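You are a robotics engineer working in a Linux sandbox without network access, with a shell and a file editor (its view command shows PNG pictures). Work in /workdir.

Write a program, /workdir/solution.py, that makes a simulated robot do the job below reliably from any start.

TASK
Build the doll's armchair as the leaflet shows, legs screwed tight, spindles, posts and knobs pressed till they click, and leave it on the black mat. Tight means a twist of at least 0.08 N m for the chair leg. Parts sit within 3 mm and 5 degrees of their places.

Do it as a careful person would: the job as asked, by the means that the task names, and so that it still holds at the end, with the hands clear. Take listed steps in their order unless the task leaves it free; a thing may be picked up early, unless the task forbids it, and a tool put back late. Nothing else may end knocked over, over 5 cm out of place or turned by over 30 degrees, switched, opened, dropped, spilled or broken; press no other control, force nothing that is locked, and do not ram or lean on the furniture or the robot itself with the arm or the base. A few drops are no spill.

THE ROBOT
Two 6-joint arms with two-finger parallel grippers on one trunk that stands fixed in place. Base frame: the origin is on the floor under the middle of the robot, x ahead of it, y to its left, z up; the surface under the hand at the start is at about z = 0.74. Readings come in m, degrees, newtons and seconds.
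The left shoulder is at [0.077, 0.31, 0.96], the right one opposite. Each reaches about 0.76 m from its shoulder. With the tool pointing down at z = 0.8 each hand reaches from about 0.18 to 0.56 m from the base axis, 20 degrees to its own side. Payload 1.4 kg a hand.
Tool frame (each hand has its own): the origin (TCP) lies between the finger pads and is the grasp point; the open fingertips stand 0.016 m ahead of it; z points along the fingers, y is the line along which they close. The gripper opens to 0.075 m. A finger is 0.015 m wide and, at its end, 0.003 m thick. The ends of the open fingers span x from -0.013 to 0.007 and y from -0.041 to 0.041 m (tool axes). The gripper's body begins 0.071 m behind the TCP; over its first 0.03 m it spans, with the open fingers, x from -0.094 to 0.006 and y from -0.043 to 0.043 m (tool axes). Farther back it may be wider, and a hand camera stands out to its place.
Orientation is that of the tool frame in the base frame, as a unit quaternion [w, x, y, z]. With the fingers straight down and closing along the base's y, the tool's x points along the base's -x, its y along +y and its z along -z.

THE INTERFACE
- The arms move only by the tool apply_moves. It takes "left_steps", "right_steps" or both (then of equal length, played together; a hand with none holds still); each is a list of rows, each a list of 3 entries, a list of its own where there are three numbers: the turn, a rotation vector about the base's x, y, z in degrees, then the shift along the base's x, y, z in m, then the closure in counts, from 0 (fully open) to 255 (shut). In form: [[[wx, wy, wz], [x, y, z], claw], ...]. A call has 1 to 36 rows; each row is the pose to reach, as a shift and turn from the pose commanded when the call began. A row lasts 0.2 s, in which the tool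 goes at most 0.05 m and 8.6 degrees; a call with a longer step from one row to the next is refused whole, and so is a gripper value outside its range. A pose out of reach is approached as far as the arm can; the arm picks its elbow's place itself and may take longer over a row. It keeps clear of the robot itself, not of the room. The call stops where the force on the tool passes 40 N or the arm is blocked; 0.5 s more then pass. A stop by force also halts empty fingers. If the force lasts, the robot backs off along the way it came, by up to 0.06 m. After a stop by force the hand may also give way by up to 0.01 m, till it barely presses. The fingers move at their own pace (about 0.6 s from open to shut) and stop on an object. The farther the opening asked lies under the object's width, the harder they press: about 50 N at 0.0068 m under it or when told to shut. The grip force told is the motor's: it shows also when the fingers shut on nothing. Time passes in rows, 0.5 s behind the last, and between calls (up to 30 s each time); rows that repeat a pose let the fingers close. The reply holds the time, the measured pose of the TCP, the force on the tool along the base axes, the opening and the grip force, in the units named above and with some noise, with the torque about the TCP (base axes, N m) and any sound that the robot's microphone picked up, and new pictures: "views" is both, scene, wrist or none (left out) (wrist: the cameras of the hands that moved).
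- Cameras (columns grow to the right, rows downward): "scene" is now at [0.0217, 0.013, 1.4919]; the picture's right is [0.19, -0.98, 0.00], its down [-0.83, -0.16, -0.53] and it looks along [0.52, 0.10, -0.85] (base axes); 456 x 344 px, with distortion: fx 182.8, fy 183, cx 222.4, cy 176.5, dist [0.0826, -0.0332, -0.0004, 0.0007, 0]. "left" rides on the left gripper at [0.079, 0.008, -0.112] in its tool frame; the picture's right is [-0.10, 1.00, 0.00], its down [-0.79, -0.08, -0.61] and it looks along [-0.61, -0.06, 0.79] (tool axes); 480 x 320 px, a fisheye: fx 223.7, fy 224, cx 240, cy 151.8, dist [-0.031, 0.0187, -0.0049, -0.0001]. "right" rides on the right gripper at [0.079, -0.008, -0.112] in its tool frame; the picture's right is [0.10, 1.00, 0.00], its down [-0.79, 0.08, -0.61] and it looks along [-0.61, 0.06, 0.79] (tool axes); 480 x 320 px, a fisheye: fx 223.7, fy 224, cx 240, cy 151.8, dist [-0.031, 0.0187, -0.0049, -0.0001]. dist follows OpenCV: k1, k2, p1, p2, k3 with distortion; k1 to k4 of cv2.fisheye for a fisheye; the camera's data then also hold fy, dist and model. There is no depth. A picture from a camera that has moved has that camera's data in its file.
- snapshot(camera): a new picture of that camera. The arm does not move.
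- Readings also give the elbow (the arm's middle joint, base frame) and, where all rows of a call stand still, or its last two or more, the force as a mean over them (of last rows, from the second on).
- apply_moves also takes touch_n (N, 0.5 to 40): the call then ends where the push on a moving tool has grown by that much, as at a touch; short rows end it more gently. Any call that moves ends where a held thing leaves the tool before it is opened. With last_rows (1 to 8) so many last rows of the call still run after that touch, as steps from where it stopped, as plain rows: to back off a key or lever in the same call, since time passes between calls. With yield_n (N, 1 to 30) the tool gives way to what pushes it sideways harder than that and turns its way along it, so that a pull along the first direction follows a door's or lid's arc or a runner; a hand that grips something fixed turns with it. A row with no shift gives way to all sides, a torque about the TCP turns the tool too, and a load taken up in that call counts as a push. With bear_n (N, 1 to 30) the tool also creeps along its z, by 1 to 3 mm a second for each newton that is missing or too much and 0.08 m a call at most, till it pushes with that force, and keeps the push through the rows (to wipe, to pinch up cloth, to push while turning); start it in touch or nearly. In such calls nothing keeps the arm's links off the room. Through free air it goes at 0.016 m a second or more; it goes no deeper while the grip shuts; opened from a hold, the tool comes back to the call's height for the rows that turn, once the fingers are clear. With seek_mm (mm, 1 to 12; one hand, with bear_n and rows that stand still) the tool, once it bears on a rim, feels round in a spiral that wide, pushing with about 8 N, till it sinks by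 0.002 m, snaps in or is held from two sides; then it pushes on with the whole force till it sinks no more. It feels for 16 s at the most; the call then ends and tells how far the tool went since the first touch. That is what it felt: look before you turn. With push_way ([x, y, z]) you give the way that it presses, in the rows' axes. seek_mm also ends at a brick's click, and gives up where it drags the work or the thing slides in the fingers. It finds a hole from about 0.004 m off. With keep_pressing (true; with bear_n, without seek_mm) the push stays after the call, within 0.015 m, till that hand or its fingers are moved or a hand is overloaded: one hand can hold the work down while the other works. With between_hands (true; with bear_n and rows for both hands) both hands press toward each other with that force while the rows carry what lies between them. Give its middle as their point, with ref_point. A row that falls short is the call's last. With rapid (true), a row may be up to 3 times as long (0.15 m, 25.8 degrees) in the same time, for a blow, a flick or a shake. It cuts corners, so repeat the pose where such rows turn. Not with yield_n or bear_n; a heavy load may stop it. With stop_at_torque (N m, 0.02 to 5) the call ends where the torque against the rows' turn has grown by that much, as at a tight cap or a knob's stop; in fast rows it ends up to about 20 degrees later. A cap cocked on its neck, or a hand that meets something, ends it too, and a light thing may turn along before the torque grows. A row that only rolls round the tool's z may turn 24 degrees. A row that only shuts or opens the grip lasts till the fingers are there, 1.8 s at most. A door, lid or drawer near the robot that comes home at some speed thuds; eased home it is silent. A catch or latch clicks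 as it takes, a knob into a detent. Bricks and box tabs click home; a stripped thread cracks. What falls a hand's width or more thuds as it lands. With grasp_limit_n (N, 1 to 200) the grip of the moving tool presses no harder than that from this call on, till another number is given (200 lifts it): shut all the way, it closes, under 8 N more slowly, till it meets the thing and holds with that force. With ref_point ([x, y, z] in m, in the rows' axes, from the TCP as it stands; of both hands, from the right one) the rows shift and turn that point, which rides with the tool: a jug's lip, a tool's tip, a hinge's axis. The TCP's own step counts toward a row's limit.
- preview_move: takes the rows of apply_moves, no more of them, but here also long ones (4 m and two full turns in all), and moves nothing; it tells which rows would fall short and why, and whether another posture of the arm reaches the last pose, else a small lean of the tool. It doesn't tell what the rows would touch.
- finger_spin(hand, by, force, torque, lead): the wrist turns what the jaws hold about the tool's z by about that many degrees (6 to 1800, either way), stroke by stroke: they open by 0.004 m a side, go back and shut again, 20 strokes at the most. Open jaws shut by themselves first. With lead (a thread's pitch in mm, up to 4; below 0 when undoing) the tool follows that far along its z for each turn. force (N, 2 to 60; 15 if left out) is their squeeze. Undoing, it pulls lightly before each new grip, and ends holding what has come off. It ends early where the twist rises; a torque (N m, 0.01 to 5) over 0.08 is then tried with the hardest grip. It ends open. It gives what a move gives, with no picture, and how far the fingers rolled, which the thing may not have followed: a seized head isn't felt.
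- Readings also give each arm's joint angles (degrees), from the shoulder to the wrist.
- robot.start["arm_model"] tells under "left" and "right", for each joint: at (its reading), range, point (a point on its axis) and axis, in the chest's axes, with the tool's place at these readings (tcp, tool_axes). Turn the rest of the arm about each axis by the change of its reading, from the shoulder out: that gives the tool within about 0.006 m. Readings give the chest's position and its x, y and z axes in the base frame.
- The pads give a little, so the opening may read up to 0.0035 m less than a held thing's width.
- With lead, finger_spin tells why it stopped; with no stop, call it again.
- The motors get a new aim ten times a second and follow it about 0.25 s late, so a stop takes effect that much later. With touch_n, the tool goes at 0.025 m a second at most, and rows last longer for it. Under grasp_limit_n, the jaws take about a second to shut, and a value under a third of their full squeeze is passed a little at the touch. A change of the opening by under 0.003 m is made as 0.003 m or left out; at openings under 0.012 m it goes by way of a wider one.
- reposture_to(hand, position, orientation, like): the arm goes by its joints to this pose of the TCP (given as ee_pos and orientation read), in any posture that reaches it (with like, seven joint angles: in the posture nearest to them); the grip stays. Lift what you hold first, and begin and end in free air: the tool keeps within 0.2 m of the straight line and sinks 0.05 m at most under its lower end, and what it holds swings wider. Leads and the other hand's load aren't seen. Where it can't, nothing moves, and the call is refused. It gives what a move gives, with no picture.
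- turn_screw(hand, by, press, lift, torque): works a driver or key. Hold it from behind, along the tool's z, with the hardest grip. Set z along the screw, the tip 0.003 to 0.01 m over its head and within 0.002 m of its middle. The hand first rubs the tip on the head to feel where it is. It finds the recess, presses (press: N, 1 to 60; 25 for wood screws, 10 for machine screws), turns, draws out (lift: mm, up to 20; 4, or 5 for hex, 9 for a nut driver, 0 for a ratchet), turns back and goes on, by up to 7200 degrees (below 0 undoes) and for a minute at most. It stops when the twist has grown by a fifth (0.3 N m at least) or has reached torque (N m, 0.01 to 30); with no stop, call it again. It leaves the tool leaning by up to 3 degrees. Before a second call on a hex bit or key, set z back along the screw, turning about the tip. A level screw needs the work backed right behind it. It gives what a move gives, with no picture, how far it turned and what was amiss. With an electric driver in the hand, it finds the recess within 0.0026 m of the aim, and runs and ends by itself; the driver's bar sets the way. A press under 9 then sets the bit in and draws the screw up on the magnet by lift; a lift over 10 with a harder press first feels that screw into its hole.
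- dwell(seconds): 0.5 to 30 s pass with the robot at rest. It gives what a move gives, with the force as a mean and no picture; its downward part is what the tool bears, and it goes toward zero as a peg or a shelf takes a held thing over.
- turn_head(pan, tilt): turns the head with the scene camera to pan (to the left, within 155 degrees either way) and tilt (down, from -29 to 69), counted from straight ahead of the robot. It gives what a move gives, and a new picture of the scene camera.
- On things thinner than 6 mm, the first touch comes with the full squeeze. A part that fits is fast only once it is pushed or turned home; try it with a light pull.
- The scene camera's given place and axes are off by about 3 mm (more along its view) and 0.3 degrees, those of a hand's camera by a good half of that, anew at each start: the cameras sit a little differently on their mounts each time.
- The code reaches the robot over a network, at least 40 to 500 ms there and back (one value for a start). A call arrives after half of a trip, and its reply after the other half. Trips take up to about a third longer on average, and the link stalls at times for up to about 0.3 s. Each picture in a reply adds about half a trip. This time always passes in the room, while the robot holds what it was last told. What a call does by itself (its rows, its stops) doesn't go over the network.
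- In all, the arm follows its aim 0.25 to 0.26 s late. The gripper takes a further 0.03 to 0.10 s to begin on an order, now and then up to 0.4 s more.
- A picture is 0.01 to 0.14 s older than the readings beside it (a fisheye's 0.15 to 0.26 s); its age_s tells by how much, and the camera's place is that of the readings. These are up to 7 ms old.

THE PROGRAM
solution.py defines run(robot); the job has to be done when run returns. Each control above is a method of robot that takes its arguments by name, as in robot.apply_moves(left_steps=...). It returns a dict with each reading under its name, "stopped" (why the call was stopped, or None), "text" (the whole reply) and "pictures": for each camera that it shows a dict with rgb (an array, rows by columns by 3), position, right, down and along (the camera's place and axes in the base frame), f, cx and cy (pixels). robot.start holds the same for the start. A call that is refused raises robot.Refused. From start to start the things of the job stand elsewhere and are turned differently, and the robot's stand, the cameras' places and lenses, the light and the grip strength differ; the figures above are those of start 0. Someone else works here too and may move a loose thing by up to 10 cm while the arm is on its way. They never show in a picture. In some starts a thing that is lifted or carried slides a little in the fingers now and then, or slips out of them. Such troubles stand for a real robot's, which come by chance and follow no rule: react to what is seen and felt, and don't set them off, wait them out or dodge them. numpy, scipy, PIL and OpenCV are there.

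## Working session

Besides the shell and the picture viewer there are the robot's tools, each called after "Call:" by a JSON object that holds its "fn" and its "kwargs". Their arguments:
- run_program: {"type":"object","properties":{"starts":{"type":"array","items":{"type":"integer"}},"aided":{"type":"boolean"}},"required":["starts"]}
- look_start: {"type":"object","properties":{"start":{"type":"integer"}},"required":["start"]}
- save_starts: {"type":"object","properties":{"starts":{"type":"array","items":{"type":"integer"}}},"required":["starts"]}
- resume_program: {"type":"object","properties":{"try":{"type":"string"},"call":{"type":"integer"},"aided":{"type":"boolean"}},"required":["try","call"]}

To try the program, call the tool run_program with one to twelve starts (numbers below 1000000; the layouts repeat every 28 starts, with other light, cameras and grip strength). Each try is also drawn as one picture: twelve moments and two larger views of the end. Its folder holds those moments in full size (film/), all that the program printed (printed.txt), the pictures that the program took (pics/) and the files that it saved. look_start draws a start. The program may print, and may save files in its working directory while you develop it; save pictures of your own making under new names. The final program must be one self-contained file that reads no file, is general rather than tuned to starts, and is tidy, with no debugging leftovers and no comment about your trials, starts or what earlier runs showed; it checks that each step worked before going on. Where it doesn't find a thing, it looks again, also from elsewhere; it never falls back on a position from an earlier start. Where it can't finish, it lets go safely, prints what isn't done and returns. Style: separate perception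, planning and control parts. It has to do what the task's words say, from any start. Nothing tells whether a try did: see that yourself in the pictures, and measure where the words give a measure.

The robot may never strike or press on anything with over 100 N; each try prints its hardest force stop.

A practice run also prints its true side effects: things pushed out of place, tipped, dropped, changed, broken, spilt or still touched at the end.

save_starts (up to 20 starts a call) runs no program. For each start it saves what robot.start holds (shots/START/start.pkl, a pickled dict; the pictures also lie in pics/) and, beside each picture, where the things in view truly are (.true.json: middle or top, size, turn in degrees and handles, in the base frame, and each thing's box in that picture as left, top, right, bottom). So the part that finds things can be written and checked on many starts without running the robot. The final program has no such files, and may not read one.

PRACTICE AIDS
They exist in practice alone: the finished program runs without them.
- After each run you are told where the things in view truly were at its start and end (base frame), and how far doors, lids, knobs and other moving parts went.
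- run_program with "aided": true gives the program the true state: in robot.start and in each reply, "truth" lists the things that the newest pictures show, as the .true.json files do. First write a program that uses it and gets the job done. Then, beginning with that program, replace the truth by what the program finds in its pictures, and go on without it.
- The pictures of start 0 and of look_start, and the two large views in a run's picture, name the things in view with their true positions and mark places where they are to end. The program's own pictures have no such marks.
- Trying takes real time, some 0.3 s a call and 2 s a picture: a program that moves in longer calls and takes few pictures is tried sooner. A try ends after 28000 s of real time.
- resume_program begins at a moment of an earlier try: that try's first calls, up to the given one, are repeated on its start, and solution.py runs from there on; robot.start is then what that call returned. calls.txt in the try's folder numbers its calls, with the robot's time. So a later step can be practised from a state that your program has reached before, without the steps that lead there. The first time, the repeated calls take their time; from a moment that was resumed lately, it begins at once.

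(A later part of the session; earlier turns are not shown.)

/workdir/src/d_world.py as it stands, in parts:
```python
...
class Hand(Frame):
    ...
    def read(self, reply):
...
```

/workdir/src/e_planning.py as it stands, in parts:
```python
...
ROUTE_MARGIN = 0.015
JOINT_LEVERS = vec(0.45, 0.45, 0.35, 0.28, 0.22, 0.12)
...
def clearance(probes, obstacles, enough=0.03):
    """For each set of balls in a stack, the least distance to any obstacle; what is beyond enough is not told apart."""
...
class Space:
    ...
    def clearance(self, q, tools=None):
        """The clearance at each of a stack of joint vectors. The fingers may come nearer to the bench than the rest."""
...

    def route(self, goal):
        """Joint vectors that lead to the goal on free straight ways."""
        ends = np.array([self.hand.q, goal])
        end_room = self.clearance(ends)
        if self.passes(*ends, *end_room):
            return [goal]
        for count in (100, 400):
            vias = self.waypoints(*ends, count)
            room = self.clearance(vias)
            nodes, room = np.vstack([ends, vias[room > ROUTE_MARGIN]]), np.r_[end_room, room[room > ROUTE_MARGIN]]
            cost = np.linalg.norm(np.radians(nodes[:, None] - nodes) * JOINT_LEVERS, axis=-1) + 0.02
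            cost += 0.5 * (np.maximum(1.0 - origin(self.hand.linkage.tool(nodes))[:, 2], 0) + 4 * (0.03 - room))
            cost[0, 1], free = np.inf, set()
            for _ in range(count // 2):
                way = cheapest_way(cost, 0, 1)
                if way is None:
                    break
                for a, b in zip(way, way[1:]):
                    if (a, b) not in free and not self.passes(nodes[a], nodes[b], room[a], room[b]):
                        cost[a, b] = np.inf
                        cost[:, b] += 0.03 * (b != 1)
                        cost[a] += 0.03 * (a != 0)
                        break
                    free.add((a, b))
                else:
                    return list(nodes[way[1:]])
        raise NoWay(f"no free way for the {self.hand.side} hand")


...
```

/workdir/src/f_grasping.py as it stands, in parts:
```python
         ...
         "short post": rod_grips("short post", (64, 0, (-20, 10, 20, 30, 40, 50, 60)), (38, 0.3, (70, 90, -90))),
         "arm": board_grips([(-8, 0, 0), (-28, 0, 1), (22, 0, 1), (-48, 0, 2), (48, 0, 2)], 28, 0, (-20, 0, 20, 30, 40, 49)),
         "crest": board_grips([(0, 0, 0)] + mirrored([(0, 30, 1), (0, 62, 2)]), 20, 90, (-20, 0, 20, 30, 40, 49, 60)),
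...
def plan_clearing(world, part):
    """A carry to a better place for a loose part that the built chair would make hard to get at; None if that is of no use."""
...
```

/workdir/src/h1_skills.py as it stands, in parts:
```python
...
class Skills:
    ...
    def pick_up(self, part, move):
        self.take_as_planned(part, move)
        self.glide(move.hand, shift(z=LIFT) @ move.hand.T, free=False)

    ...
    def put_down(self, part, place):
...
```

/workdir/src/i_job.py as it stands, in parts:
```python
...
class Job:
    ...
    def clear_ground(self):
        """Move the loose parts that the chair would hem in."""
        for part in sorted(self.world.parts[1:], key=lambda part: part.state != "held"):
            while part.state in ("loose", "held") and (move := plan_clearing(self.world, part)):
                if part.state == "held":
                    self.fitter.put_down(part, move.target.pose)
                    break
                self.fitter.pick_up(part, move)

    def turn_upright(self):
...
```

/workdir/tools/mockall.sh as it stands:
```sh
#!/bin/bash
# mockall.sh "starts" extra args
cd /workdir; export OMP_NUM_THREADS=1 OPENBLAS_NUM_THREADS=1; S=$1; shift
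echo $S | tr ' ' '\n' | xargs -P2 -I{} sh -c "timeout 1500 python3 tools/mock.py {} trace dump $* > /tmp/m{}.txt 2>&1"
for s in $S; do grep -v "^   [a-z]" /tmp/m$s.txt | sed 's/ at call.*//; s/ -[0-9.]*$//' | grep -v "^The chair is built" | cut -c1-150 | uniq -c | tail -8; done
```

```bash
cd /workdir; cat src/d_world.py; cat src/b1_models.py
```

```text
# ======================================================================================
# Perception: what the program believes about its hands, the workplace and the parts.
# ======================================================================================

BACKLASH = vec(0.13, 0.06, 0.06, 0.1, 0.1, 0.08)
FOUND = 0.45


def widen(doubt, more):
    return np.linalg.cholesky(doubt @ doubt.T + more @ more.T + 1e-14 * np.eye(6))


class Misreading:
    """A Kalman filter for how far a hand truly is from where its motors read it, as a twist in the tool's axes."""

    LOCAL = spread(tilt=0.25, yaw=0.25, xy=0.0012, z=0.0012)
    RANGE = 25.0

    def __init__(self, linkage):
        self.linkage, self.last = linkage, vec(0, 30, 90, 30, 0, 0)
        self.mean = np.zeros(self.features(self.last).shape[1])
        self.covariance = np.eye(len(self.mean))

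    def features(self, q):
        T, J, angle = self.linkage.tool(q), self.linkage.jacobian(q), np.radians(q)
        to_tool = np.kron(np.eye(2), T[:3, :3].T)
        per_degree = np.radians(to_tool @ J)
        of_base = np.block([[np.eye(3), np.zeros((3, 3))], [np.cross(np.eye(3), origin(T) - self.linkage.foot).T, np.eye(3)]])
        waves = [0.6 + 0 * q, 0.6 * np.sin(angle), 0.6 * np.cos(angle), 0.25 * np.sin(2 * angle), 0.25 * np.cos(2 * angle), 1.2 * J[5]]
        return np.hstack([self.LOCAL, spread(2.5, 2.5, 0.002, 0.002), to_tool @ of_base @ spread(0.3, 0.4, 0.003, 0.002)]
                         + [per_degree * wave for wave in waves])

    def _moved_to(self, q):
        kept = np.ones(len(self.mean))
        kept[:6] = 0.97 * math.exp(-length(q - self.last) / self.RANGE)
        return kept * self.mean, np.outer(kept, kept) * self.covariance + np.diag(1 - kept ** 2)

    def expected(self, q):
        """The twist at these joint angles, and the root of its covariance."""
        H, (mean, covariance) = self.features(q), self._moved_to(q)
        return H @ mean, np.linalg.cholesky(H @ covariance @ H.T)

    def learn(self, q, twist, doubt):
        """Take over what a picture made of the expected twist."""
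        H, (mean, covariance) = self.features(q), self._moved_to(q)
        before = H @ covariance @ H.T
        gain = covariance @ H.T @ np.linalg.inv(before)
        self.mean = mean + gain @ (twist - H @ mean)
        self.covariance = covariance - gain @ (before - doubt @ doubt.T) @ gain.T
        self.last = q


class Hand(Frame):
    """An arm and its gripper. The frame is the true pose of the tool."""

    def __init__(self, side, reply):
        super().__init__(np.eye(4))
        self.side, self.linkage = side, Linkage(side)
        self.misreading = Misreading(self.linkage)
        self.held = self.q = None
        self.read(reply)
        mount = inverse(self.reading) @ View.reported(reply["pictures"][side])
        self.camera = Frame(mount, spread(0.2, 0.2, 0.0018, 0.0018), self)

    def read(self, reply):
        quaternion = np.roll(reply[self.side + "_orientation"], -1)
        motors = self.linkage.joints(pose(reply[self.side + "_ee_pos"], Rotation.from_quat(quaternion).as_matrix()))
        self.q = motors if self.q is None else np.clip(self.q, motors - BACKLASH, motors + BACKLASH)
        self.reading = self.linkage.tool(self.q)
        self.width = reply[self.side + "_gripper_width"]
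        self.force = vec(reply.get(self.side + "_mean force", reply[self.side + "_wrist_force"]))
        self.torque = vec(reply[self.side + "_ft_torque"])
        twist, self.doubt = self.misreading.expected(self.q)
        self.local = self.reading @ pose_of(twist)
        self.things = self.body(self, self.q, self.width)

    def body(self, tool, q, width):
        """The fingers, the housing, the camera's case and the links, for a tool frame and its joint angles."""
        frames = self.linkage.links(q)
        things = [Thing("finger", shapes, shift(y=sign * width / 2), parent=tool) for sign, shapes in FINGERS.items()]
        things += [Thing("housing", HOUSING, np.eye(4), parent=tool), Thing("camera", CAMERA, np.eye(4), parent=tool)]
        return things + [Thing("link", shapes, frames[joint] @ place) for joint, place, shapes in LINKS]

    def body_at(self, T, width):
        return self.body(Frame(T), self.rough_joints(T), width)

    def sees(self, point):
        sight = carry(inverse(self.camera.T), point)
        return length(sight) < 0.35 and angle_between(sight, vec(0, 0, 1)) < 45

    def learn(self):
        self.misreading.learn(self.q, twist_of(inverse(self.reading) @ self.local), self.doubt)

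    def error_at(self, q):
        return pose_of(self.misreading.expected(q)[0])

    def rough_joints(self, T):
        """About what the joints read when the tool is truly at this pose, or at each of a stack."""
        return self.linkage.joints(T @ inverse(self.error_at(vec(0, 30, 90, 30, 0, 0))))

    def joints_for(self, T):
        q = self.rough_joints(T)
        for _ in range(2):
            if np.isnan(q).any():
                break
            q = self.linkage.joints(T @ inverse(self.error_at(q)))
        return q


class Part(Thing):
    """A part of the kit. Its state is unseen, racked, loose, held or mounted; it is done once it is fast in its place."""

    def __init__(self, name, local=None, parent=None, state="unseen"):
        super().__init__(name, SHAPES[name], np.eye(4) if local is None else local, np.zeros((6, 6)), parent)
        self.state = state
        self.turned, self.done, self.taken_from = 0.0, False, None

    @property
    def middle(self):
        return carry(self.T, self.shapes[0].centre)

    @property
    def lengthwise(self):
        return np.eye(3)[np.ptp(self.shapes[0].probes[:, :3], axis=0).argmax()]

    @property
    def pins(self):
        """The points at which the part meets the chair, in its own axes."""
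        return vec([shape.centre for shape in self.shapes if isinstance(shape, Hole) and shape.normal[2] < 0] or [(0, 0, 0)])

    def doubt_on_bench(self, **sizes):
        return seen_from(pose(-self.middle) @ self.T, spread(**sizes))

    def drift(self):
        """How the part may have moved unseen since the last picture."""
        if self.state == "held":
            turned = 4.0 if self.name == "knob" else 1.0 if self.name == "seat" else 0.35
            return seen_from(self.local, np.diag(np.r_[np.radians([turned, max(turned, 1.0), turned]), 0.0008, 0.0002, 0.0008]))
        if self.state == "loose":
            return self.doubt_on_bench(tilt=0.1, yaw=1.0, xy=0.0015, z=0.0002)
        return spread(tilt=0.4, xy=0.0004, z=0.0002)


class World:
    def __init__(self, reply):
        self.hands = [Hand(side, reply) for side in ("left", "right")]
        self.station = Frame(shift(z=TABLE))
        self.head = None
        self.mat, self.bench, self.border = (Thing(name, shapes, np.eye(4), parent=self.station) for name, shapes in
                                             (("mat", MAT), ("bench", BENCH), ("border", BENCH_BORDER)))
        self.leaflet = Thing("leaflet", LEAFLET, shift(0.17), parent=self.station)
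        self.pedestal = Thing("pedestal", PEDESTAL, np.eye(4))
        self.racks, self.parts = [], [Part(name) for name in ("seat", "arm", "arm", "crest", "knob", "knob")]
        self.chair = self.parts[0]
        for middle, (depth, width, height), foot, pitch, rods in RACKS:
            rack = Thing("rack", [Board(oblong(depth, width), 0, height, "rack")], shift(*millimetres(middle)), parent=self.station)
            self.racks.append(rack)
            self.parts += [Part(name, pose(millimetres(0, pitch * (i - (len(rods) - 1) / 2), foot)), rack, "racked")
                           for i, name in enumerate(rods)]

    def other(self, hand):
        return self.hands[hand is self.hands[0]]

    def assembly(self, part):
        """A part and all that is mounted on it."""
        return [other for other in self.parts if part in other.lineage()]

    def balls(self, part):
        """Balls that stand for a part and all that is mounted on it, in its own axes."""
        return np.vstack([carry_probes(inverse(part.T) @ other.T, other.probes) for other in self.assembly(part)])

    def hand_for(self, name):
        """The hand on the side where the spare parts of a kind are."""
        sides = [part.position[1] for part in self.parts if part.name == name and part.state in ("racked", "loose")]
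        return self.hands[bool(sum(sides) < 0)]

    def occupant(self, seating):
        """The part that is in a place on the chair, home or not; None if there is none."""
        for part in self.parts:
            if part.name == seating.name and part.state in ("held", "mounted"):
                offset = carry(inverse(self.chair.T @ seating.pose), part.position)
                if length(offset[:2]) < 0.012 and offset[2] < seating.mouths[0] - 0.003:
                    return part
        return None

    def surroundings(self):
        fixtures = [self.mat, self.bench, self.border, self.leaflet, self.pedestal] + self.racks
        return fixtures + [part for part in self.parts if part.state != "unseen"]

    def foreseen(self):
        """The world as it may be near the end: the racks are empty, and the chair stands anywhere on the mat."""
        later, chair = copy.copy(self), Part("seat", self.station.T, state="loose")
        chair.shapes = CHAIR_ROOM
        later.parts = [chair] + [part for part in self.parts[1:] if part.state == "loose"]
        return later

    def scene(self, view):
        """All that may show in a view."""
        return self.surroundings() + view.bodies

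    def view(self, name, picture):
        """A view. That of a hand's camera holds only until a hand is moved; that of the scene camera keeps."""
        if name == "scene":
            view = View(picture, np.eye(4), parent=self.head)
            view.bodies = [thing for hand in self.hands for thing in hand.body(Frame(hand.T), hand.q, hand.width)]
        else:
            view = View(picture, np.eye(4), parent=self.hands[name == "right"].camera)
            view.bodies = [thing for hand in self.hands for thing in hand.things if (thing.name, hand.side) != ("camera", name)]
        return view

    def match(self, views, hands, subjects):
        """Fit hands and parts to views. The workplace and the racked rods are the landmarks."""
        matched = [self.mat, self.bench] + self.racks + [part for part in self.parts if part.state == "racked"]
        matched += [part for part in self.parts if part not in matched and any(s in part.lineage() for s in subjects)]
        return fit(hands + subjects, [(view, matched, self.scene(view)) for view in views])

    def track(self, pictures, subjects=(), least=FOUND):
        """Bring the hands and these parts up to date with new pictures. Gives the parts that are not about where they were."""
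        views, subjects = [self.view(name, picture) for name, picture in pictures.items()], list(subjects)
        hands = [hand for hand in self.hands if any(hand in frame.lineage() for frame in views + subjects)]
        priors = [(frame, frame.local, frame.doubt) for frame in hands + subjects]
        missing = []
        for boldness in (1, 6, 0):
            for frame, local, doubt in priors:
                frame.local = local
                frame.doubt = doubt if frame in hands else widen(doubt, frame.drift() * (boldness if frame in missing else 1))
            sought = [part for part in subjects if boldness or part not in missing]
            outlines = self.match(views, hands, sought)
            if boldness:
                missing = [part for part in sought if share_found(outlines, self.assembly(part)) < least]
            if not missing:
                break
        for hand in hands:
            hand.learn()
        return missing

    def calibrate(self, hand, picture):
        """Find how a camera sits on its hand, from the fingers in its picture."""
        view = self.view(hand.side, picture)
        tips = [Thing("finger", finger.shapes[:2], finger.local, parent=hand) for finger in hand.things[:2]]
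        return fit([hand.camera], [(view, tips, self.scene(view))])

    def survey(self, picture):
        """Find the workplace and the leaflet in a picture of the scene camera. Tells whether that worked."""
        self.head = Frame(View.reported(picture), spread(0.3, 0.3, 0.003, 0.005))
        view = self.view("scene", picture)
        self.station.local, self.station.doubt = pose(find_mat(view)), spread(yaw=2, xy=0.008)
        landmarks = [self.mat, self.bench] + self.racks + [part for part in self.parts if part.state == "racked"]
        found = fit([self.head, self.station], [(view, landmarks, self.scene(view))], 4)[0].support()[0] > 0.5
        tried = []
        for y, yaw in itertools.product((-0.08, 0, 0.08), (-9, 9)):
            self.leaflet.local, self.leaflet.doubt = shift(0.215, y) @ turn(z=yaw), spread(yaw=5, xy=0.03)
            outline = fit([self.leaflet], [(view, [self.leaflet], self.scene(view))], 4)[0]
            tried.append((np.prod(outline.support()), self.leaflet.local))
        self.leaflet.local = max(tried, key=lambda trial: trial[0])[1]
        return found

    def evidence(self, view, part):
        scene = [thing for thing in self.scene(view) if thing not in self.assembly(part)]
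        return Evidence(view, scene, part.shapes[0], TABLE + 0.01)

    def is_gone(self, part, view):
        """Whether a view shows bare bench where a loose part is believed to lie."""
        return self.evidence(view, part).likeness(part.shapes[0], part.T[None])[0] < -0.3

    def on_bench(self, points, margin=0.0):
        local = carry(inverse(self.station.T), points)[..., :2]
        return ((local > BENCH_SPAN[0] + margin) & (local < BENCH_SPAN[1] - margin)).all(-1)

    def floor_at(self, point):
        return MAT_TOP if np.abs(carry(inverse(self.station.T), point)[:2]).max() < MAT_SIDE / 2 else TABLE

    def stands_on_mat(self):
        feet = carry(inverse(self.station.T) @ self.chair.T, millimetres([(x, y, -118) for x, y in STUDS]))
        return self.chair.T[2, 2] > 0.99 and np.abs(feet[:, :2]).max() < MAT_SIDE / 2 - 0.005

    def guesses(self, part, evidence, near=None, within=1.0):
        """The likeliest ways for a part to lie where a view shows its material."""
        shape, found = part.shapes[0], []
        others = self.racks + [other for other in self.parts if other.state != "unseen" and part not in other.lineage()]
        for rank, rest in enumerate(self.rests(part)):
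            spots = evidence.view.on_level(evidence.pixels, TABLE + carry(rest, shape.centre)[2])
            spots = spots[self.on_bench(spots) & (near is None or np.linalg.norm((spots - near)[:, :2], axis=1) < within)]
            pitch = max(0.003, shape.radius / 18)
            spots = spots[np.unique(np.round(spots / pitch), axis=0, return_index=True)[1]]
            spots = spots[np.min([other.clearance(spots) for other in others], axis=0) > 0.005]
            yaws = turns(2, np.arange(0, 180, 7.5 if shape.radius > 0.02 else 45))
            for some in np.array_split(spots, 1 + len(spots) // 100) if len(spots) else []:
                poses = (np.array([shift(x, y, self.floor_at((x, y, 0))) for x, y, _ in some])[:, None] @ yaws @ rest).reshape(-1, 4, 4)
                scores = evidence.likeness(shape, poses) - 0.02 * rank - 0.3 * ~self.on_bench(origin(poses), 0.025)
                found += [(scores[i], poses[i]) for i in np.argsort(-scores)[:2]]
        return sorted(found, key=lambda guess: -guess[0])

    def candidates(self, part, view, near=None, within=1.0):
        """Poses at distinct places where a view seems to show a part, the likeliest first."""
        found, middle = [], part.shapes[0].centre
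        for score, T in self.guesses(part, self.evidence(view, part), near, within):
            if score > 0.3 and all(length(carry(T, middle) - carry(other, middle)) > 0.018 for other in found):
                found.append(T)
        return found

    def identify(self, part, view, guesses):
        """Try the ways in which a part may lie about some guessed poses, and keep the one that suits the view best.

        Gives the share of its outline that is found then.
        """
        shape, tried = part.shapes[0], []
        sizes = np.ptp(shape.probes[:, :3], axis=0)
        step, doubt = (180, 4) if sizes.max() > 2 * np.median(sizes) else (90, 4) if shape.radius > 0.02 else (30, 10)
        part.state = "loose"
        for guess, (rank, rest) in itertools.product(guesses, enumerate(self.rests(part))):
            middle, along = carry(guess, shape.centre), heading(rest[:3, :3] @ part.lengthwise)
            for yaw in heading(guess[:3, :3] @ part.lengthwise) + np.arange(0, 360, 360 if upright_turning(part, rest) else step):
                stand = Frame(shift(*middle[:2], self.floor_at(middle)) @ turn(z=yaw), spread(yaw=doubt, xy=0.005))
                stand.doubt[3, 3] *= 2.5 if step == 180 else 1
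                part.parent, part.local = stand, turn(z=-along) @ rest
                share, count = fit([stand], [(view, self.assembly(part), self.scene(view))], 4)[0].support()
                tried.append(((share - 0.5 - 0.03 * (rank > 0)) * count, share * count / (count + 2), part.T))
        _, share, part.local = max(tried, key=lambda trial: trial[0])
        part.parent = None
        part.doubt = part.drift()
        return share

    def choose_pose(self, part, pictures, guesses, doubt):
        """Try guesses at a part's pose in its parent's axes, and keep the one that suits the pictures best. Gives the share found."""
        views, tried = [self.view(name, picture) for name, picture in pictures.items()], []
        for part.local in guesses:
            part.doubt = seen_from(part.local, doubt)
            tried.append((share_found(self.match(views, [], [part]), [part]), part.local))
        share, part.local = max(tried, key=lambda trial: trial[0])
        part.doubt = part.drift()
        return share

    def rests(self, part):
        """The ways in which a part can lie; the chair has more of them once it has its legs."""
        count = len(self.assembly(part))
        if count < 5:
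            return RESTS[part.name]
        attitudes = [np.eye(4)] + [turn(x=180), *[turn(x=SIDE_ANGLE) @ turn(z=yaw) for yaw in range(0, 360, 90)]] * (count == 5)
        return [resting(self.balls(part), part.shapes[0].centre, T) for T in attitudes]


def upright_turning(part, T):
    return isinstance(part.shapes[0], Turning) and abs(T[2, 2]) > 0.9


# ======================================================================================
# Models of the kit, the workplace and the hands. Shapes are in millimetres.
# Every part goes on along its own -z. The seat's origin is the middle of its top; x runs to its back.
# ======================================================================================

TABLE = 0.74
MAT_TOP = TABLE + 0.002
MAT_SIDE = 0.25
BENCH_SPAN = vec([(-0.225, -0.48), (0.48, 0.48)])

# Log ratios of red to green and of green to blue, and a quarter of the log brightness, all against the bench.
TINTS = {"bench": (0, 0, 0), "mat": (0.18, -0.22, -0.1), "border": (0.38, 0.1, 0.11), "rack": (0.41, 0.13, 0.03),
         "paper": (0.24, -0.17, 0.05), "maple": (0.36, 0.1, 0.07), "cherry": (0.63, 0.11, 0.03),
         "walnut": (0.52, 0.14, -0.11), "robot": (0.19, -0.16, -0.15), "steel": (0.23, -0.18, 0.08),
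         "gold": (0.33, -0.02, 0.2)}


def millimetres(*values):
    return vec(*values) / 1000


def through(x, y, bottom, top, radius):
    return [Hole(x, y, top, radius, 1), Hole(x, y, bottom, radius, -1)]


STUDS = mirrored([(-55.5, 64), (58.5, 64)])
SPINDLE_HOLES = [(53, 30), (53, 0), (53, -30)]
TALL_POST_HOLES = mirrored([(53, 64)])
SHORT_POST_HOLES = mirrored([(-35, 64)])
POST_FOOT = [(0, 5), (12, 5), (12.01, 9), (16, 9), (18, 8), (28, 8), (36, 9.1), (44, 8.6), (56, 6.4), (62, 8.5), (66, 9)]

SHAPES = {
    "seat": [Board(mirrored([(-75, 71.5), (-63.3, 84), (64.6, 80), (75, 69.6)]), -18, 0, "cherry")]
    + [Turning([(-29, 2), (-18, 2)], "steel", (x, y, 0)) for x, y in STUDS]
    + [Hole(x, y, 0, 4.3, 1) for x, y in SPINDLE_HOLES] + [Hole(x, y, 0, 5.3, 1) for x, y in TALL_POST_HOLES + SHORT_POST_HOLES],
    "leg": [Turning([(0, 12), (18, 11.6), (20, 11.6), (24, 6.6), (28, 9.8), (30, 10.4), (33, 6.6), (42, 9.6), (52, 11.7),
                     (60, 11.9), (72, 9.8), (83, 7.4), (86, 9.2), (100, 6.6)], "maple")],
    "spindle": [Turning([(0, 4), (12, 4.9), (22, 5.9), (28, 4.5), (45, 6.1), (60, 6.6), (72, 6.1), (90, 4.3), (97, 5.4),
                         (104, 4.5), (125, 3.8), (143, 3.3), (156, 2.8)], "walnut")],
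    "tall post": [Turning(POST_FOOT + [(66.01, 6), (146, 6), (146.01, 4), (184, 4)], "maple")],
    "short post": [Turning(POST_FOOT + [(66.01, 4), (82, 4)], "maple")],
    "arm": [Board(mirrored([(-63.7, 8), (-56, 15), (56.5, 12.6), (63.7, 7)]), 0, 14, "cherry")]
    + through(-39.5, 0, 0, 14, 4.4) + through(48.5, 0, 0, 14, 6.4),
    "crest": [Board(mirrored([(-10, 76.3), (-6.3, 80), (6.3, 80), (10, 76.3)]), 0, 26, "cherry")]
    + through(0, 64, 0, 26, 4.4) + through(0, -64, 0, 26, 4.4) + [Inlay(-10, 18, 86, 6)],
    "knob": [Turning([(0, 8), (3, 9.1), (7, 9.5), (11, 9.3), (15, 8.3), (19, 5.9), (24, 1.8)], "walnut"), Hole(0, 0, 0, 4.5, -1)],
}


class Seating(NamedTuple):
    """A place on the chair: what goes there, its pose when home, and the heights above that at which it may catch on a rim."""
    name: str
    pose: np.ndarray
    mouths: np.ndarray


def seatings(name, places, height, *mouths, turned=0):
    return [Seating(name, pose(millimetres(x, y, height)) @ turn(x=turned), millimetres(mouths)) for x, y in places]


LEG_SEATINGS = seatings("leg", STUDS, -18, 11, turned=180)
UPPER_SEATINGS = [seatings("spindle", SPINDLE_HOLES, -12, 12), seatings("tall post", TALL_POST_HOLES, -12, 12),
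                  seatings("short post", SHORT_POST_HOLES, -12, 12), seatings("arm", mirrored([(4.5, 64)]), 54, 118, 80, 16),
                  seatings("crest", [(53, 0)], 134, 38, 10), seatings("knob", TALL_POST_HOLES, 160, 12)]


def lying(name, foot, head):
    """The pose of a turned part that rests on its side, touching at two heights of its profile."""
    shape = SHAPES[name][0]
    (low, high), (wide, narrow) = millimetres(foot, head), shape.radius_at(millimetres(foot, head))
    return on_table(name, turn(y=90 + math.degrees(math.atan2(wide - narrow, high - low))))


def resting(balls, middle, T):
    """Something made of balls and turned like this, resting on the plane z = 0 with its middle over the origin."""
    balls = carry_probes(T, balls)
    return shift(*-carry(T, middle)[:2], -(balls[:, 2] - balls[:, 3]).min()) @ T


def on_table(name, T):
    return resting(SHAPES[name][0].probes, SHAPES[name][0].centre, T)


# The ways in which each part can lie on the bench, and how far the chair has turned over when it lies on its side.
SIDE_ANGLE = 96.0
RESTS = {"seat": [on_table("seat", turn(x=180))],
         "leg": [lying("leg", 5, 60), on_table("leg", np.eye(4))],
         "spindle": [lying("spindle", 60, 97)],
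         "tall post": [lying("tall post", 66, 146), lying("tall post", 36, 66)],
         "short post": [lying("short post", 16, 66)],
         "arm": [on_table("arm", np.eye(4)), on_table("arm", turn(x=90))],
         "crest": [on_table("crest", turn(y=angle)) for angle in (0, 90, -90, 180)],
         "knob": [lying("knob", 6, 9), on_table("knob", np.eye(4))]}

# A rack: its middle from the mat's middle, its size, the height of the rods' feet, their pitch, and the rods.
RACKS = [((110, 256), (52, 221, 28), 6, 56, ["leg"] * 4),
         ((0, -235), (36, 128, 20), 8, 46, ["spindle"] * 3),
         ((110, -260), (44, 188, 20), 8, 48, ["tall post"] * 2 + ["short post"] * 2)]

MAT = [Board(oblong(250, 250), 0, 2, "mat")]
CHAIR_ROOM = [Turning([(0, 120), (100, 135), (190, 135), (200, 115), (300, 115)], None)]
BENCH = [Board(mirrored([(-210.5, 464.5), (465, 464.5)]), -1, 0, "bench")]
BENCH_BORDER = [Board(mirrored([(-225, 480), (480, 480)]), -30, -0.2, "border")]
NEIGHBOURS = [Board([(x, side * y) for x in (-300, 700) for y in (545, 1000)], -30, 30, None) for side in (1, -1)]
LEAFLET = [Solid(millimetres(mirrored([(0, 212, 0), (152, 212, 263), (170, 212, 0)])), "paper")]
PEDESTAL = [Board(mirrored([(-70, 405), (157, 405)]), 600, 893, "robot"), Turning([(893, 40), (1450, 25)], "robot", (-40, 0, 0))]


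def finger_shapes(side):
    """One finger, in the tool's axes, with its pad in the plane y = 0."""
    knuckle = [(5, -0.5, -8), (5, 6.9, -8), (-22, -0.5, -8), (-22, 6.9, -8)]
    root = [(x, y, -50.7) for x in (5, -65) for y in (3.3, 24.5)]
    tip = [(x, y, 16) for x in (5, -5.3) for y in (0, 2.9)] + [(-13.3, 0, 7.7), (-13.3, 3.9, 7.7)]
    carrier = [(x, y, z) for x in (5, -90) for y in (3.3, 25) for z in (-58, -71)]
    return [Solid(millimetres(corners) * (1, side, 1), "robot") for corners in (tip + knuckle, knuckle + root, root + carrier)]


FINGERS = {side: finger_shapes(side) for side in (1, -1)}
HOUSING = [Board(mirrored([(-94, 43), (6, 43)]), -92, -63, "robot"), Turning([(-200, 30), (-92, 30)], "robot", (-44, 0, 0))]
CAMERA = [Board(mirrored([(64, 22), (98, 22)]), -135, -100, "robot"), Board(mirrored([(-20, 12), (64, 12)]), -135, -112, "robot")]

# The arm's links: the number of the joint that carries each, its place there, and its shapes.
LINKS = [(1, np.eye(4), [Turning([(-40, 42), (305, 42)], "robot")]),
         (2, shift(z=0.06) @ turn(y=90), [Turning([(-45, 48), (30, 48), (50, 33), (210, 33), (220, 42), (285, 42)], "robot")]),
         (3, shift(z=0.025) @ turn(y=90), [Turning([(0, 40), (74, 40)], "robot")]),
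         (3, shift(0.074), [Turning([(-35, 36), (100, 38)], "robot")])]
```

```bash
cd /workdir; python3 - <<'EOF'
import re
p='src/e_planning.py'; s=open(p).read()
s=s.replace('''    def route(self, goal):
''','''    def blocked_near(self, end, room, nodes):
        """For each of some joint vectors, whether the straight way to it from an end of a route is blocked right at that end."""
        spans, steps = np.linalg.norm(np.radians(nodes - end) * JOINT_LEVERS, axis=1), (0.012, 0.03, 0.06)
        return np.any([self.clearance(end + np.minimum(step / spans, 1)[:, None] * (nodes - end))
                       < min(ROUTE_MARGIN, room + 0.1 * step) - 0.002 for step in steps], axis=0)

    def route(self, goal):
''')
s=s.replace('''            cost[0, 1], free = np.inf, set()
''','''            cost[0, 2:][self.blocked_near(ends[0], room[0], nodes[2:])] = np.inf
            cost[2:, 1][self.blocked_near(ends[1], room[1], nodes[2:])] = np.inf
            cost[0, 1], free = np.inf, set()
''')
open(p,'w').write(s)
p='src/f_grasping.py'; s=open(p).read()
s=s.replace("28, 0, (-20, 0, 20, 30, 40, 49))","28, 0, (-20, 0, 20, 30, 37, 43, 49))")
open(p,'w').write(s)
p='src/i_job.py'; s=open(p).read()
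s=s.replace('''            while part.state in ("loose", "held") and (move := plan_clearing(self.world, part)):
                if part.state == "held":
                    self.fitter.put_down(part, move.target.pose)
                    break
                self.fitter.pick_up(part, move)
''','''            if part.state == "loose" and (move := plan_clearing(self.world, part)):
                self.fitter.pick_up(part, move)
            if part.state == "held":
                move = plan_clearing(self.world, part)
                self.fitter.put_down(part, move.target.pose if move else part.taken_from)
''')
open(p,'w').write(s)
EOF
cat tools/mock.py; cat tools/t36.py; (tools/mockall.sh "0 5" fast > /tmp/all1.txt 2>&1 &)
```

```text
"""Kinematic stand-in for the simulator: checks logic and planning only.  usage: mock.py start [vision] [fault=kind@n,...]"""
exec(open('/workdir/tools/libw.py').read())
import copy, traceback
ALL=LEG_SEATINGS+sum(UPPER_SEATINGS,[])
class Mock:
    class Refused(Exception): pass
    def __init__(s,n,vision,faults=()):
        s.vision,s.faults,s.t,s.n,s.pics=vision,dict(faults),0.,0,0; s.rng=np.random.default_rng(n)
        s.start=pickle.load(open(f'/workdir/shots/{n%28}/start.pkl','rb')); w=s.w=true_world(n%28); s.takes=0; s.worst={}
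        spots=[c for c in pickle.load(open('/workdir/worlds/knobs.pkl','rb'))[n%28][:2] if c[1]-w.station.position[1]>0.11 or c[0]-w.station.position[0]<-0.13]
        for p in w.parts[4:6]:
            if spots: c=spots.pop(0); p.local=shift(c[0],c[1],TABLE)@turn(z=s.rng.uniform(0,360))@RESTS['knob'][0]; p.state='loose'
            else: s.scatter(p,w.station.position+(0,.25,0),0.22)
        s.cmd={h:h.linkage.tool(h.q) for h in w.hands}; s.claw={h:0 for h in w.hands}; s.leg={}; s.rig=None
        for h in w.hands: s.place(h,h.q,0.075)
        s.carried={}
    def scatter(s,p,near,within):
        w=s.w
        while True:
            c=near+s.rng.uniform(-within,within,3)
            if not w.on_bench(c,p.shapes[0].radius) or not 0.22<c[0]<0.56 or abs(c[1])>0.4: continue
            T=shift(c[0],c[1],w.floor_at(c))@turn(z=s.rng.uniform(0,360))@RESTS[p.name][0]
            if clearance(carry_probes(T[None],p.probes),[t for t in w.surroundings() if t not in (p,w.mat,w.bench,w.border)],0.05)[0]>0.025 and w.floor_at(c)==TABLE: break
        p.parent,p.local,p.state=None,T,'loose'
    def place(s,h,q,width):
        h.q,h.width=q,width; h.local=h.linkage.tool(q); h.things=h.body(h,q,width)
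    def reply(s,text=''):
        r=dict(stopped=None,text=text,time_s=s.t,pictures={})
        for h in s.w.hands:
            r.update({h.side+'_ee_pos':origin(h.T),h.side+'_orientation':np.roll(Rotation.from_matrix(h.T[:3,:3]).as_quat(),1),h.side+'_gripper_width':h.width,h.side+'_wrist_force':[0,0,0],h.side+'_ft_torque':[0,0,0]})
        return r
    def pinched(s,h):
        g=np.array([(x,y,z) for x in (-.005,0,.004) for z in (0,.006,.012) for y in np.arange(-h.width/2,h.width/2,0.0005)]); best=(0,None,0)
        for p in s.w.parts:
            if p.state=='unseen' or length(p.position-h.position)>0.25: continue
            y=g[p.clearance(carry(h.T,g))<0,1]
            if len(y)>2 and np.ptp(y)>best[0]: best=(np.ptp(y)+0.0002,p,(y.max()+y.min())/2)
        return best
    def seat_of(s,p):
        for x in ALL:
            o=carry(inverse(s.w.chair.T@x.pose),p.position)
            if x.name==p.name and length(o[:2])<0.005 and o[2]<x.mouths[0]: return x
    def drop(s,h):
        p,h.held=h.held,None; p.attach(None); x=s.seat_of(p); w=s.w
        if x: p.parent,p.local,p.state=w.chair,x.pose,'mounted'; return
        p.state='loose'; best=None
        for rest in w.rests(p):
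            a=angle_between(p.T[2,:3],rest[2,:3]) if not isinstance(p.shapes[0],Turning) else abs(p.T[2,2]-rest[2,2])
            if best is None or a<best[0]: best=(a,rest)
        k=2 if isinstance(p.shapes[0],Turning) and abs(best[1][2,2])<.9 else int(np.abs(best[1][2,:2]).argmin())
        yaw=heading(p.T[:3,k])-heading(best[1][:3,k]); m=p.middle
        if p is w.chair and best[1][2,2]>.9 and best[0]>4: p.local=lowering(p.T,h.T,lying_side(p),best[0])[0]; m=p.middle
        p.local=shift(m[0],m[1],w.floor_at(m))@turn(z=yaw)@best[1]
    def apply_moves(s,**kw):
        text=''; stopped=None
        for h in s.w.hands:
            rows=kw.get(h.side+'_steps')
            if not rows: continue
            assert 1<=len(rows)<=36; base=s.cmd[h]; last=np.zeros(6); b=next(x for x in s.rig.world.hands if x.side==h.side); servo=s.rig.servos[b]
            for r,d,claw in rows:
                assert length(vec(r)-last[:3])<=8.6 and length(vec(d)-last[3:])<=0.05; last=np.r_[r,d]; s.t+=0.2
                s.cmd[h]=pose(origin(base)+d,rotation_of(r)@base[:3,:3]); aim=h.linkage.joints(s.cmd[h]); before=h.T
                if np.isnan(aim).any(): print('MOCK: unreachable aim'); continue
                if (len(rows)>8 and claw==s.claw[h] and (s.leg.get(h) or length(vec(r))>1e-3) or r is rows[-1][0]):
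                    aim=aim-servo.load(h.q); s.place(h,np.clip(h.q,aim-FRICTION,aim+FRICTION),h.width)
                if h in s.leg:
                    leg=s.leg[h]; a=-rotvec_of(h.T[:3,:3]@before[:3,:3].T)[2]; over=max(leg.turned+a-1080,0); leg.turned+=a-over
                    s.w.chair.local=turn_about(leg.position,(0,0,-over))@s.w.chair.local
                if claw!=s.claw[h]:
                    s.claw[h]=claw; width=float(np.interp(claw,(0,100,190,255),(.075,.0461,.019,0)))
                    if claw==255:
                        width,p,y=s.pinched(h)
                        if p is not None and p.name=='leg' and p.state=='mounted':
                            if servo_screwing(): s.leg[h]=p; p=None
                            else: p=s.w.chair
                        if p is not None:
                            p.attach(h); p.local=shift(y=-y)@p.local; p.state,h.held='held',p; s.takes+=1; s.carried[h]=0
                    else:
                        s.leg.pop(h,None)
                        if h.held: s.drop(h)
                    s.place(h,h.q,width)
            if h.held:
                s.carried[h]+=1; f=s.faults.get(s.takes)
                if f=='slide' and s.carried[h]==3: h.held.local=turn(y=12)@shift(z=0.005)@h.held.local; print('MOCK: slide',h.held.name)
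                if f=='slip' and s.carried[h]==3:
                    p=h.held; s.drop(h); s.place(h,h.q,0.0); stopped='slipped'; print('MOCK: slip',p.name)
                    if p is not s.w.chair: s.scatter(p,p.middle,0.15)
            if h.held and servo.push is not None and servo.push[0][2]<-10 and s.seat_of(h.held): text='heard: click'
            for name,things in () if 'fast' in sys.argv else (('hand',h.things[:4]),('load',s.w.assembly(h.held) if h.held else [])):
                own=s.w.assembly(h.held) if h.held else []
                obs=[t for t in s.w.surroundings()+s.w.other(h).things if t not in own and t is not s.leg.get(h) and (name=='hand' or t.name in('finger','housing','camera','link','leaflet'))]
                for t in things:
                    for o in obs:
                        c=clearance(carry_probes(t.T[None],t.probes),[o])[0]
                        if c<-0.0015: print(f'MOCK: touch {h.side} {t.name} - {o.name} {1000*c:.1f} at call {s.n}')
        s.t+=0.9; s.n+=1; r=s.reply(text); r['stopped']=stopped; return r
    def turn_head(s,**k): return s.reply()
    def snapshot(s,camera):
        s.t+=0.7; s.n+=1; s.pics+=1; r=s.reply(); w=s.w; pic=dict(s.start['pictures'][camera])
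        if s.faults.get(s.takes+1)=='move':
            h=w.hands[camera=='right']; near=[p for p in w.parts if p.state=='loose' and length(p.middle-h.position)<0.08]
            if near: s.scatter(near[0],near[0].middle,0.08); print('MOCK: moved',near[0].name); del s.faults[s.takes+1]
        v=w.view(camera,pic); T=v.T; pic.update(position=origin(T),right=T[:3,0],down=T[:3,1],along=T[:3,2])
        if s.vision:
            px=np.stack(np.meshgrid(*[np.arange(n) for n in v.size]),-1); rays=v.rays(px)
            rg,ti=cast(v.position,rays.reshape(-1,3),w.scene(v)); rg=rg.reshape(px.shape[:2]); ti=ti.reshape(px.shape[:2]+(3,))
            ti=np.where(np.isnan(ti),np.where(np.isfinite(rg)[...,None],(0.5,0.1,-0.25),(0.2,-0.15,0.02)),ti)+(-0.25,0.17,4.45/4)
            g=4*ti[...,2]-(ti[...,0]-ti[...,1])/3; rgb=np.exp(np.stack([g+ti[...,0],g,g-ti[...,1]],-1))
            P=rays*np.minimum(rg,3)[...,None]; nrm=unit(np.cross(np.roll(P,-1,0)-P,np.roll(P,-1,1)-P))
            rgb=rgb*(0.75+0.25*np.abs(nrm@unit(vec(.3,.2,1))))[...,None]-6
            pic['rgb']=np.clip(cv2.GaussianBlur(rgb.astype(np.float32),(0,0),0.7)+s.rng.normal(0,1.5,rgb.shape),0,255).astype(np.uint8)
        r['pictures']={camera:pic}; return r
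def servo_screwing(): return any(f.name=='screw' for f in traceback.extract_stack())
def blind(m):
    def twin(w,p):
        c=[t for t in m.w.parts if t.name==p.name]; return min(c,key=lambda t:length(t.middle-p.middle))
    def track(w,pictures,subjects=(),least=0):
        missing=[]
        for p in subjects:
            t=twin(w,p)
            if length(t.middle-p.middle)>0.015: missing.append(p); continue
            T=t.T
            if isinstance(p.shapes[0],Turning): T=T@turn(z=heading((inverse(T)@p.T)[:3,0]))
            p.local=T if p.parent is None else inverse(p.parent.T)@T
        return missing
    def candidates(w,p,view,near=None,within=1.):
        known=[x for x in w.parts if x is not p and x.name==p.name and x.state!='unseen']
        return [t.T for t in m.w.parts if t.name==p.name and t.state=='loose' and all(length(t.middle-k.middle)>0.012 for k in known) and (near is None or length(t.middle-near)<within)]
    def identify(w,p,view,guesses): p.parent,p.local,p.state=None,guesses[0],'loose'; p.doubt=p.drift(); return .9
    def survey(w,pic): w.head=m.w.head; w.station.local=m.w.station.local; w.leaflet.local=m.w.leaflet.local; return True
    World.track,World.candidates,World.identify,World.survey=track,candidates,identify,survey
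    World.calibrate=lambda *a:None; World.is_gone=lambda *a:False
    World.choose_pose=lambda w,p,*a: setattr(p,'local',inverse(p.parent.T)@twin(w,p).T)
def trace(cls,*names):
    for name in names:
        def f(self,*a,_f=getattr(cls,name),_n=name,**k):
            t=time.process_time(); r0=M.t
            try: return _f(self,*a,**k)
            finally: print(f'   {_n}',*[getattr(x,'name',None) or getattr(getattr(x,'hand',None),'side','') for x in a],f'cpu {time.process_time()-t:.0f} robot {M.t-r0:.0f}',flush=True)
        setattr(cls,name,f)
if __name__=='__main__':
    n=int(sys.argv[1]); faults=[(int(x.split('@')[1]),x.split('@')[0]) for x in sys.argv[2:] if '@' in x]
    M=Mock(n,'vision' in sys.argv,faults)
    if not M.vision: blind(M)
    _init=Rig.__init__
    def init(self,*a): _init(self,*a); M.rig=self
    Rig.__init__=init
    if 'fast' in sys.argv:
        def screw(self,leg,seating):
            t=min((p for p in M.w.parts if p.name=='leg'),key=lambda p:length(p.position-leg.position)); plan_strokes(self.world,leg); leg.local=seating.pose; leg.done=True
            M.w.chair.local=turn_about(t.position,(0,0,-M.rng.uniform(6,16)))@M.w.chair.local; self.world.track({},[self.chair]) or 0; self.chair.local=M.w.chair.T
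        Fitter.screw=screw
    if 'trace' in sys.argv: trace(Job,'mount','get_ready'); trace(Fitter,'lay_down','stand_up','put_down'); trace(Finder,'find'); trace(Job,'turn_upright','clear_ground')
    if 'dump' in sys.argv:
        _c=Job.clear_away
        def c(self): open(f'/tmp/mock{n}.pkl','wb').write(dumps(self.world)); _c(self)
        Job.clear_away=c
    if 'exp' in sys.argv:
        os.makedirs('/tmp/expdir',exist_ok=True); os.chdir('/tmp/expdir'); exec(open('/workdir/tools/dbg.py').read()); STATE=None; exec(open('/workdir/exp.py').read())
    run(M); print(f'start {n}: robot {M.t:.0f}s calls {M.n} pics {M.pics} cpu {time.process_time():.0f} takes {M.takes}', 'true mounted',sum(p.state=='mounted' for p in M.w.parts),'yaw %.0f'%heading(M.w.chair.T[:3,0]),(M.w.chair.position-M.w.station.position)[:2].round(3))
exec(open('/workdir/tools/libw.py').read())
def why(w,hand,tools,width,load):
    sp=Space(w,hand,width,load,others=[],bare=True); q=hand.rough_joints(tools)
    if leeway(q).min()<2: return (-99,'reach',np.nan_to_num(q[leeway(q).argmin()]).round().astype(int).tolist())
    fr=hand.linkage.links(q); st=[carry_probes(tools,g) for g in sp.groups]+[carry_probes(fr[j]@p,s[0].probes[:-16:6]) for j,p,s in LINKS[1:]]
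    b=min((round(1000*clearance(s,[o]).min()+(5 if n=='finger' and o in sp.floor else 0),1),n,o.name) for s,n in zip(st,['finger','housing','camera','fore','wrist','hand']) for o in sp.obstacles+sp.floor)
    return b
for n,k in ((0,1),(22,2),(5,1),(5,2),(19,3)):
    w=true_world(n); p=w.parts[k]
    for x in LEG_SEATINGS: mount(w,x)
    if n in (2,13):
        w.chair.local=shift(*w.station.position[:2],0.86)@turn(z=-45)
        for x in sum(UPPER_SEATINGS[:3],[]): mount(w,x)
    print(n,p.name,p.middle.round(3),[(o.name,round(1000*clearance(carry_probes(p.T[None],p.probes),[o],0.06)[0])) for o in w.surroundings() if o not in (p,w.mat,w.bench,w.border) and clearance(carry_probes(p.T[None],p.probes),[o],0.06)[0]<0.05])
    r=[(why(w,h,stations((p.T@g.pose)[None],LIFT)[:,0],g.width+0.018,[p]),h.side[0],round(angle_between((p.T@g.pose)[:3,2],DOWN)),round(heading((p.T@g.pose)[:3,2]))) for h in w.hands for g in GRIPS[p.name]]
    r.sort(key=lambda x:-x[0][0]); print('    ',[x for x in r if x[0][0]>-99][:4] or r[:12:2])
    H=Holds(w,p); c,o=H.direct(0); print('   best',c,H.options[o][0].side,round(angle_between((p.T@H.options[o][1].pose)[:3,2],DOWN)),mm(origin(H.options[o][1].pose)))
    if n==0:
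        for h in w.hands:
          for g in GRIPS['arm']:
            if g.cost>2.4 and round(angle_between((p.T@g.pose)[:3,2],DOWN))==49:
                T=stations((p.T@g.pose)[None],LIFT)[:,0]; q=h.rough_joints(T)
                if np.isfinite(q[0]).all(): print(h.side,mm(origin(g.pose)),q.round(0).tolist())
```

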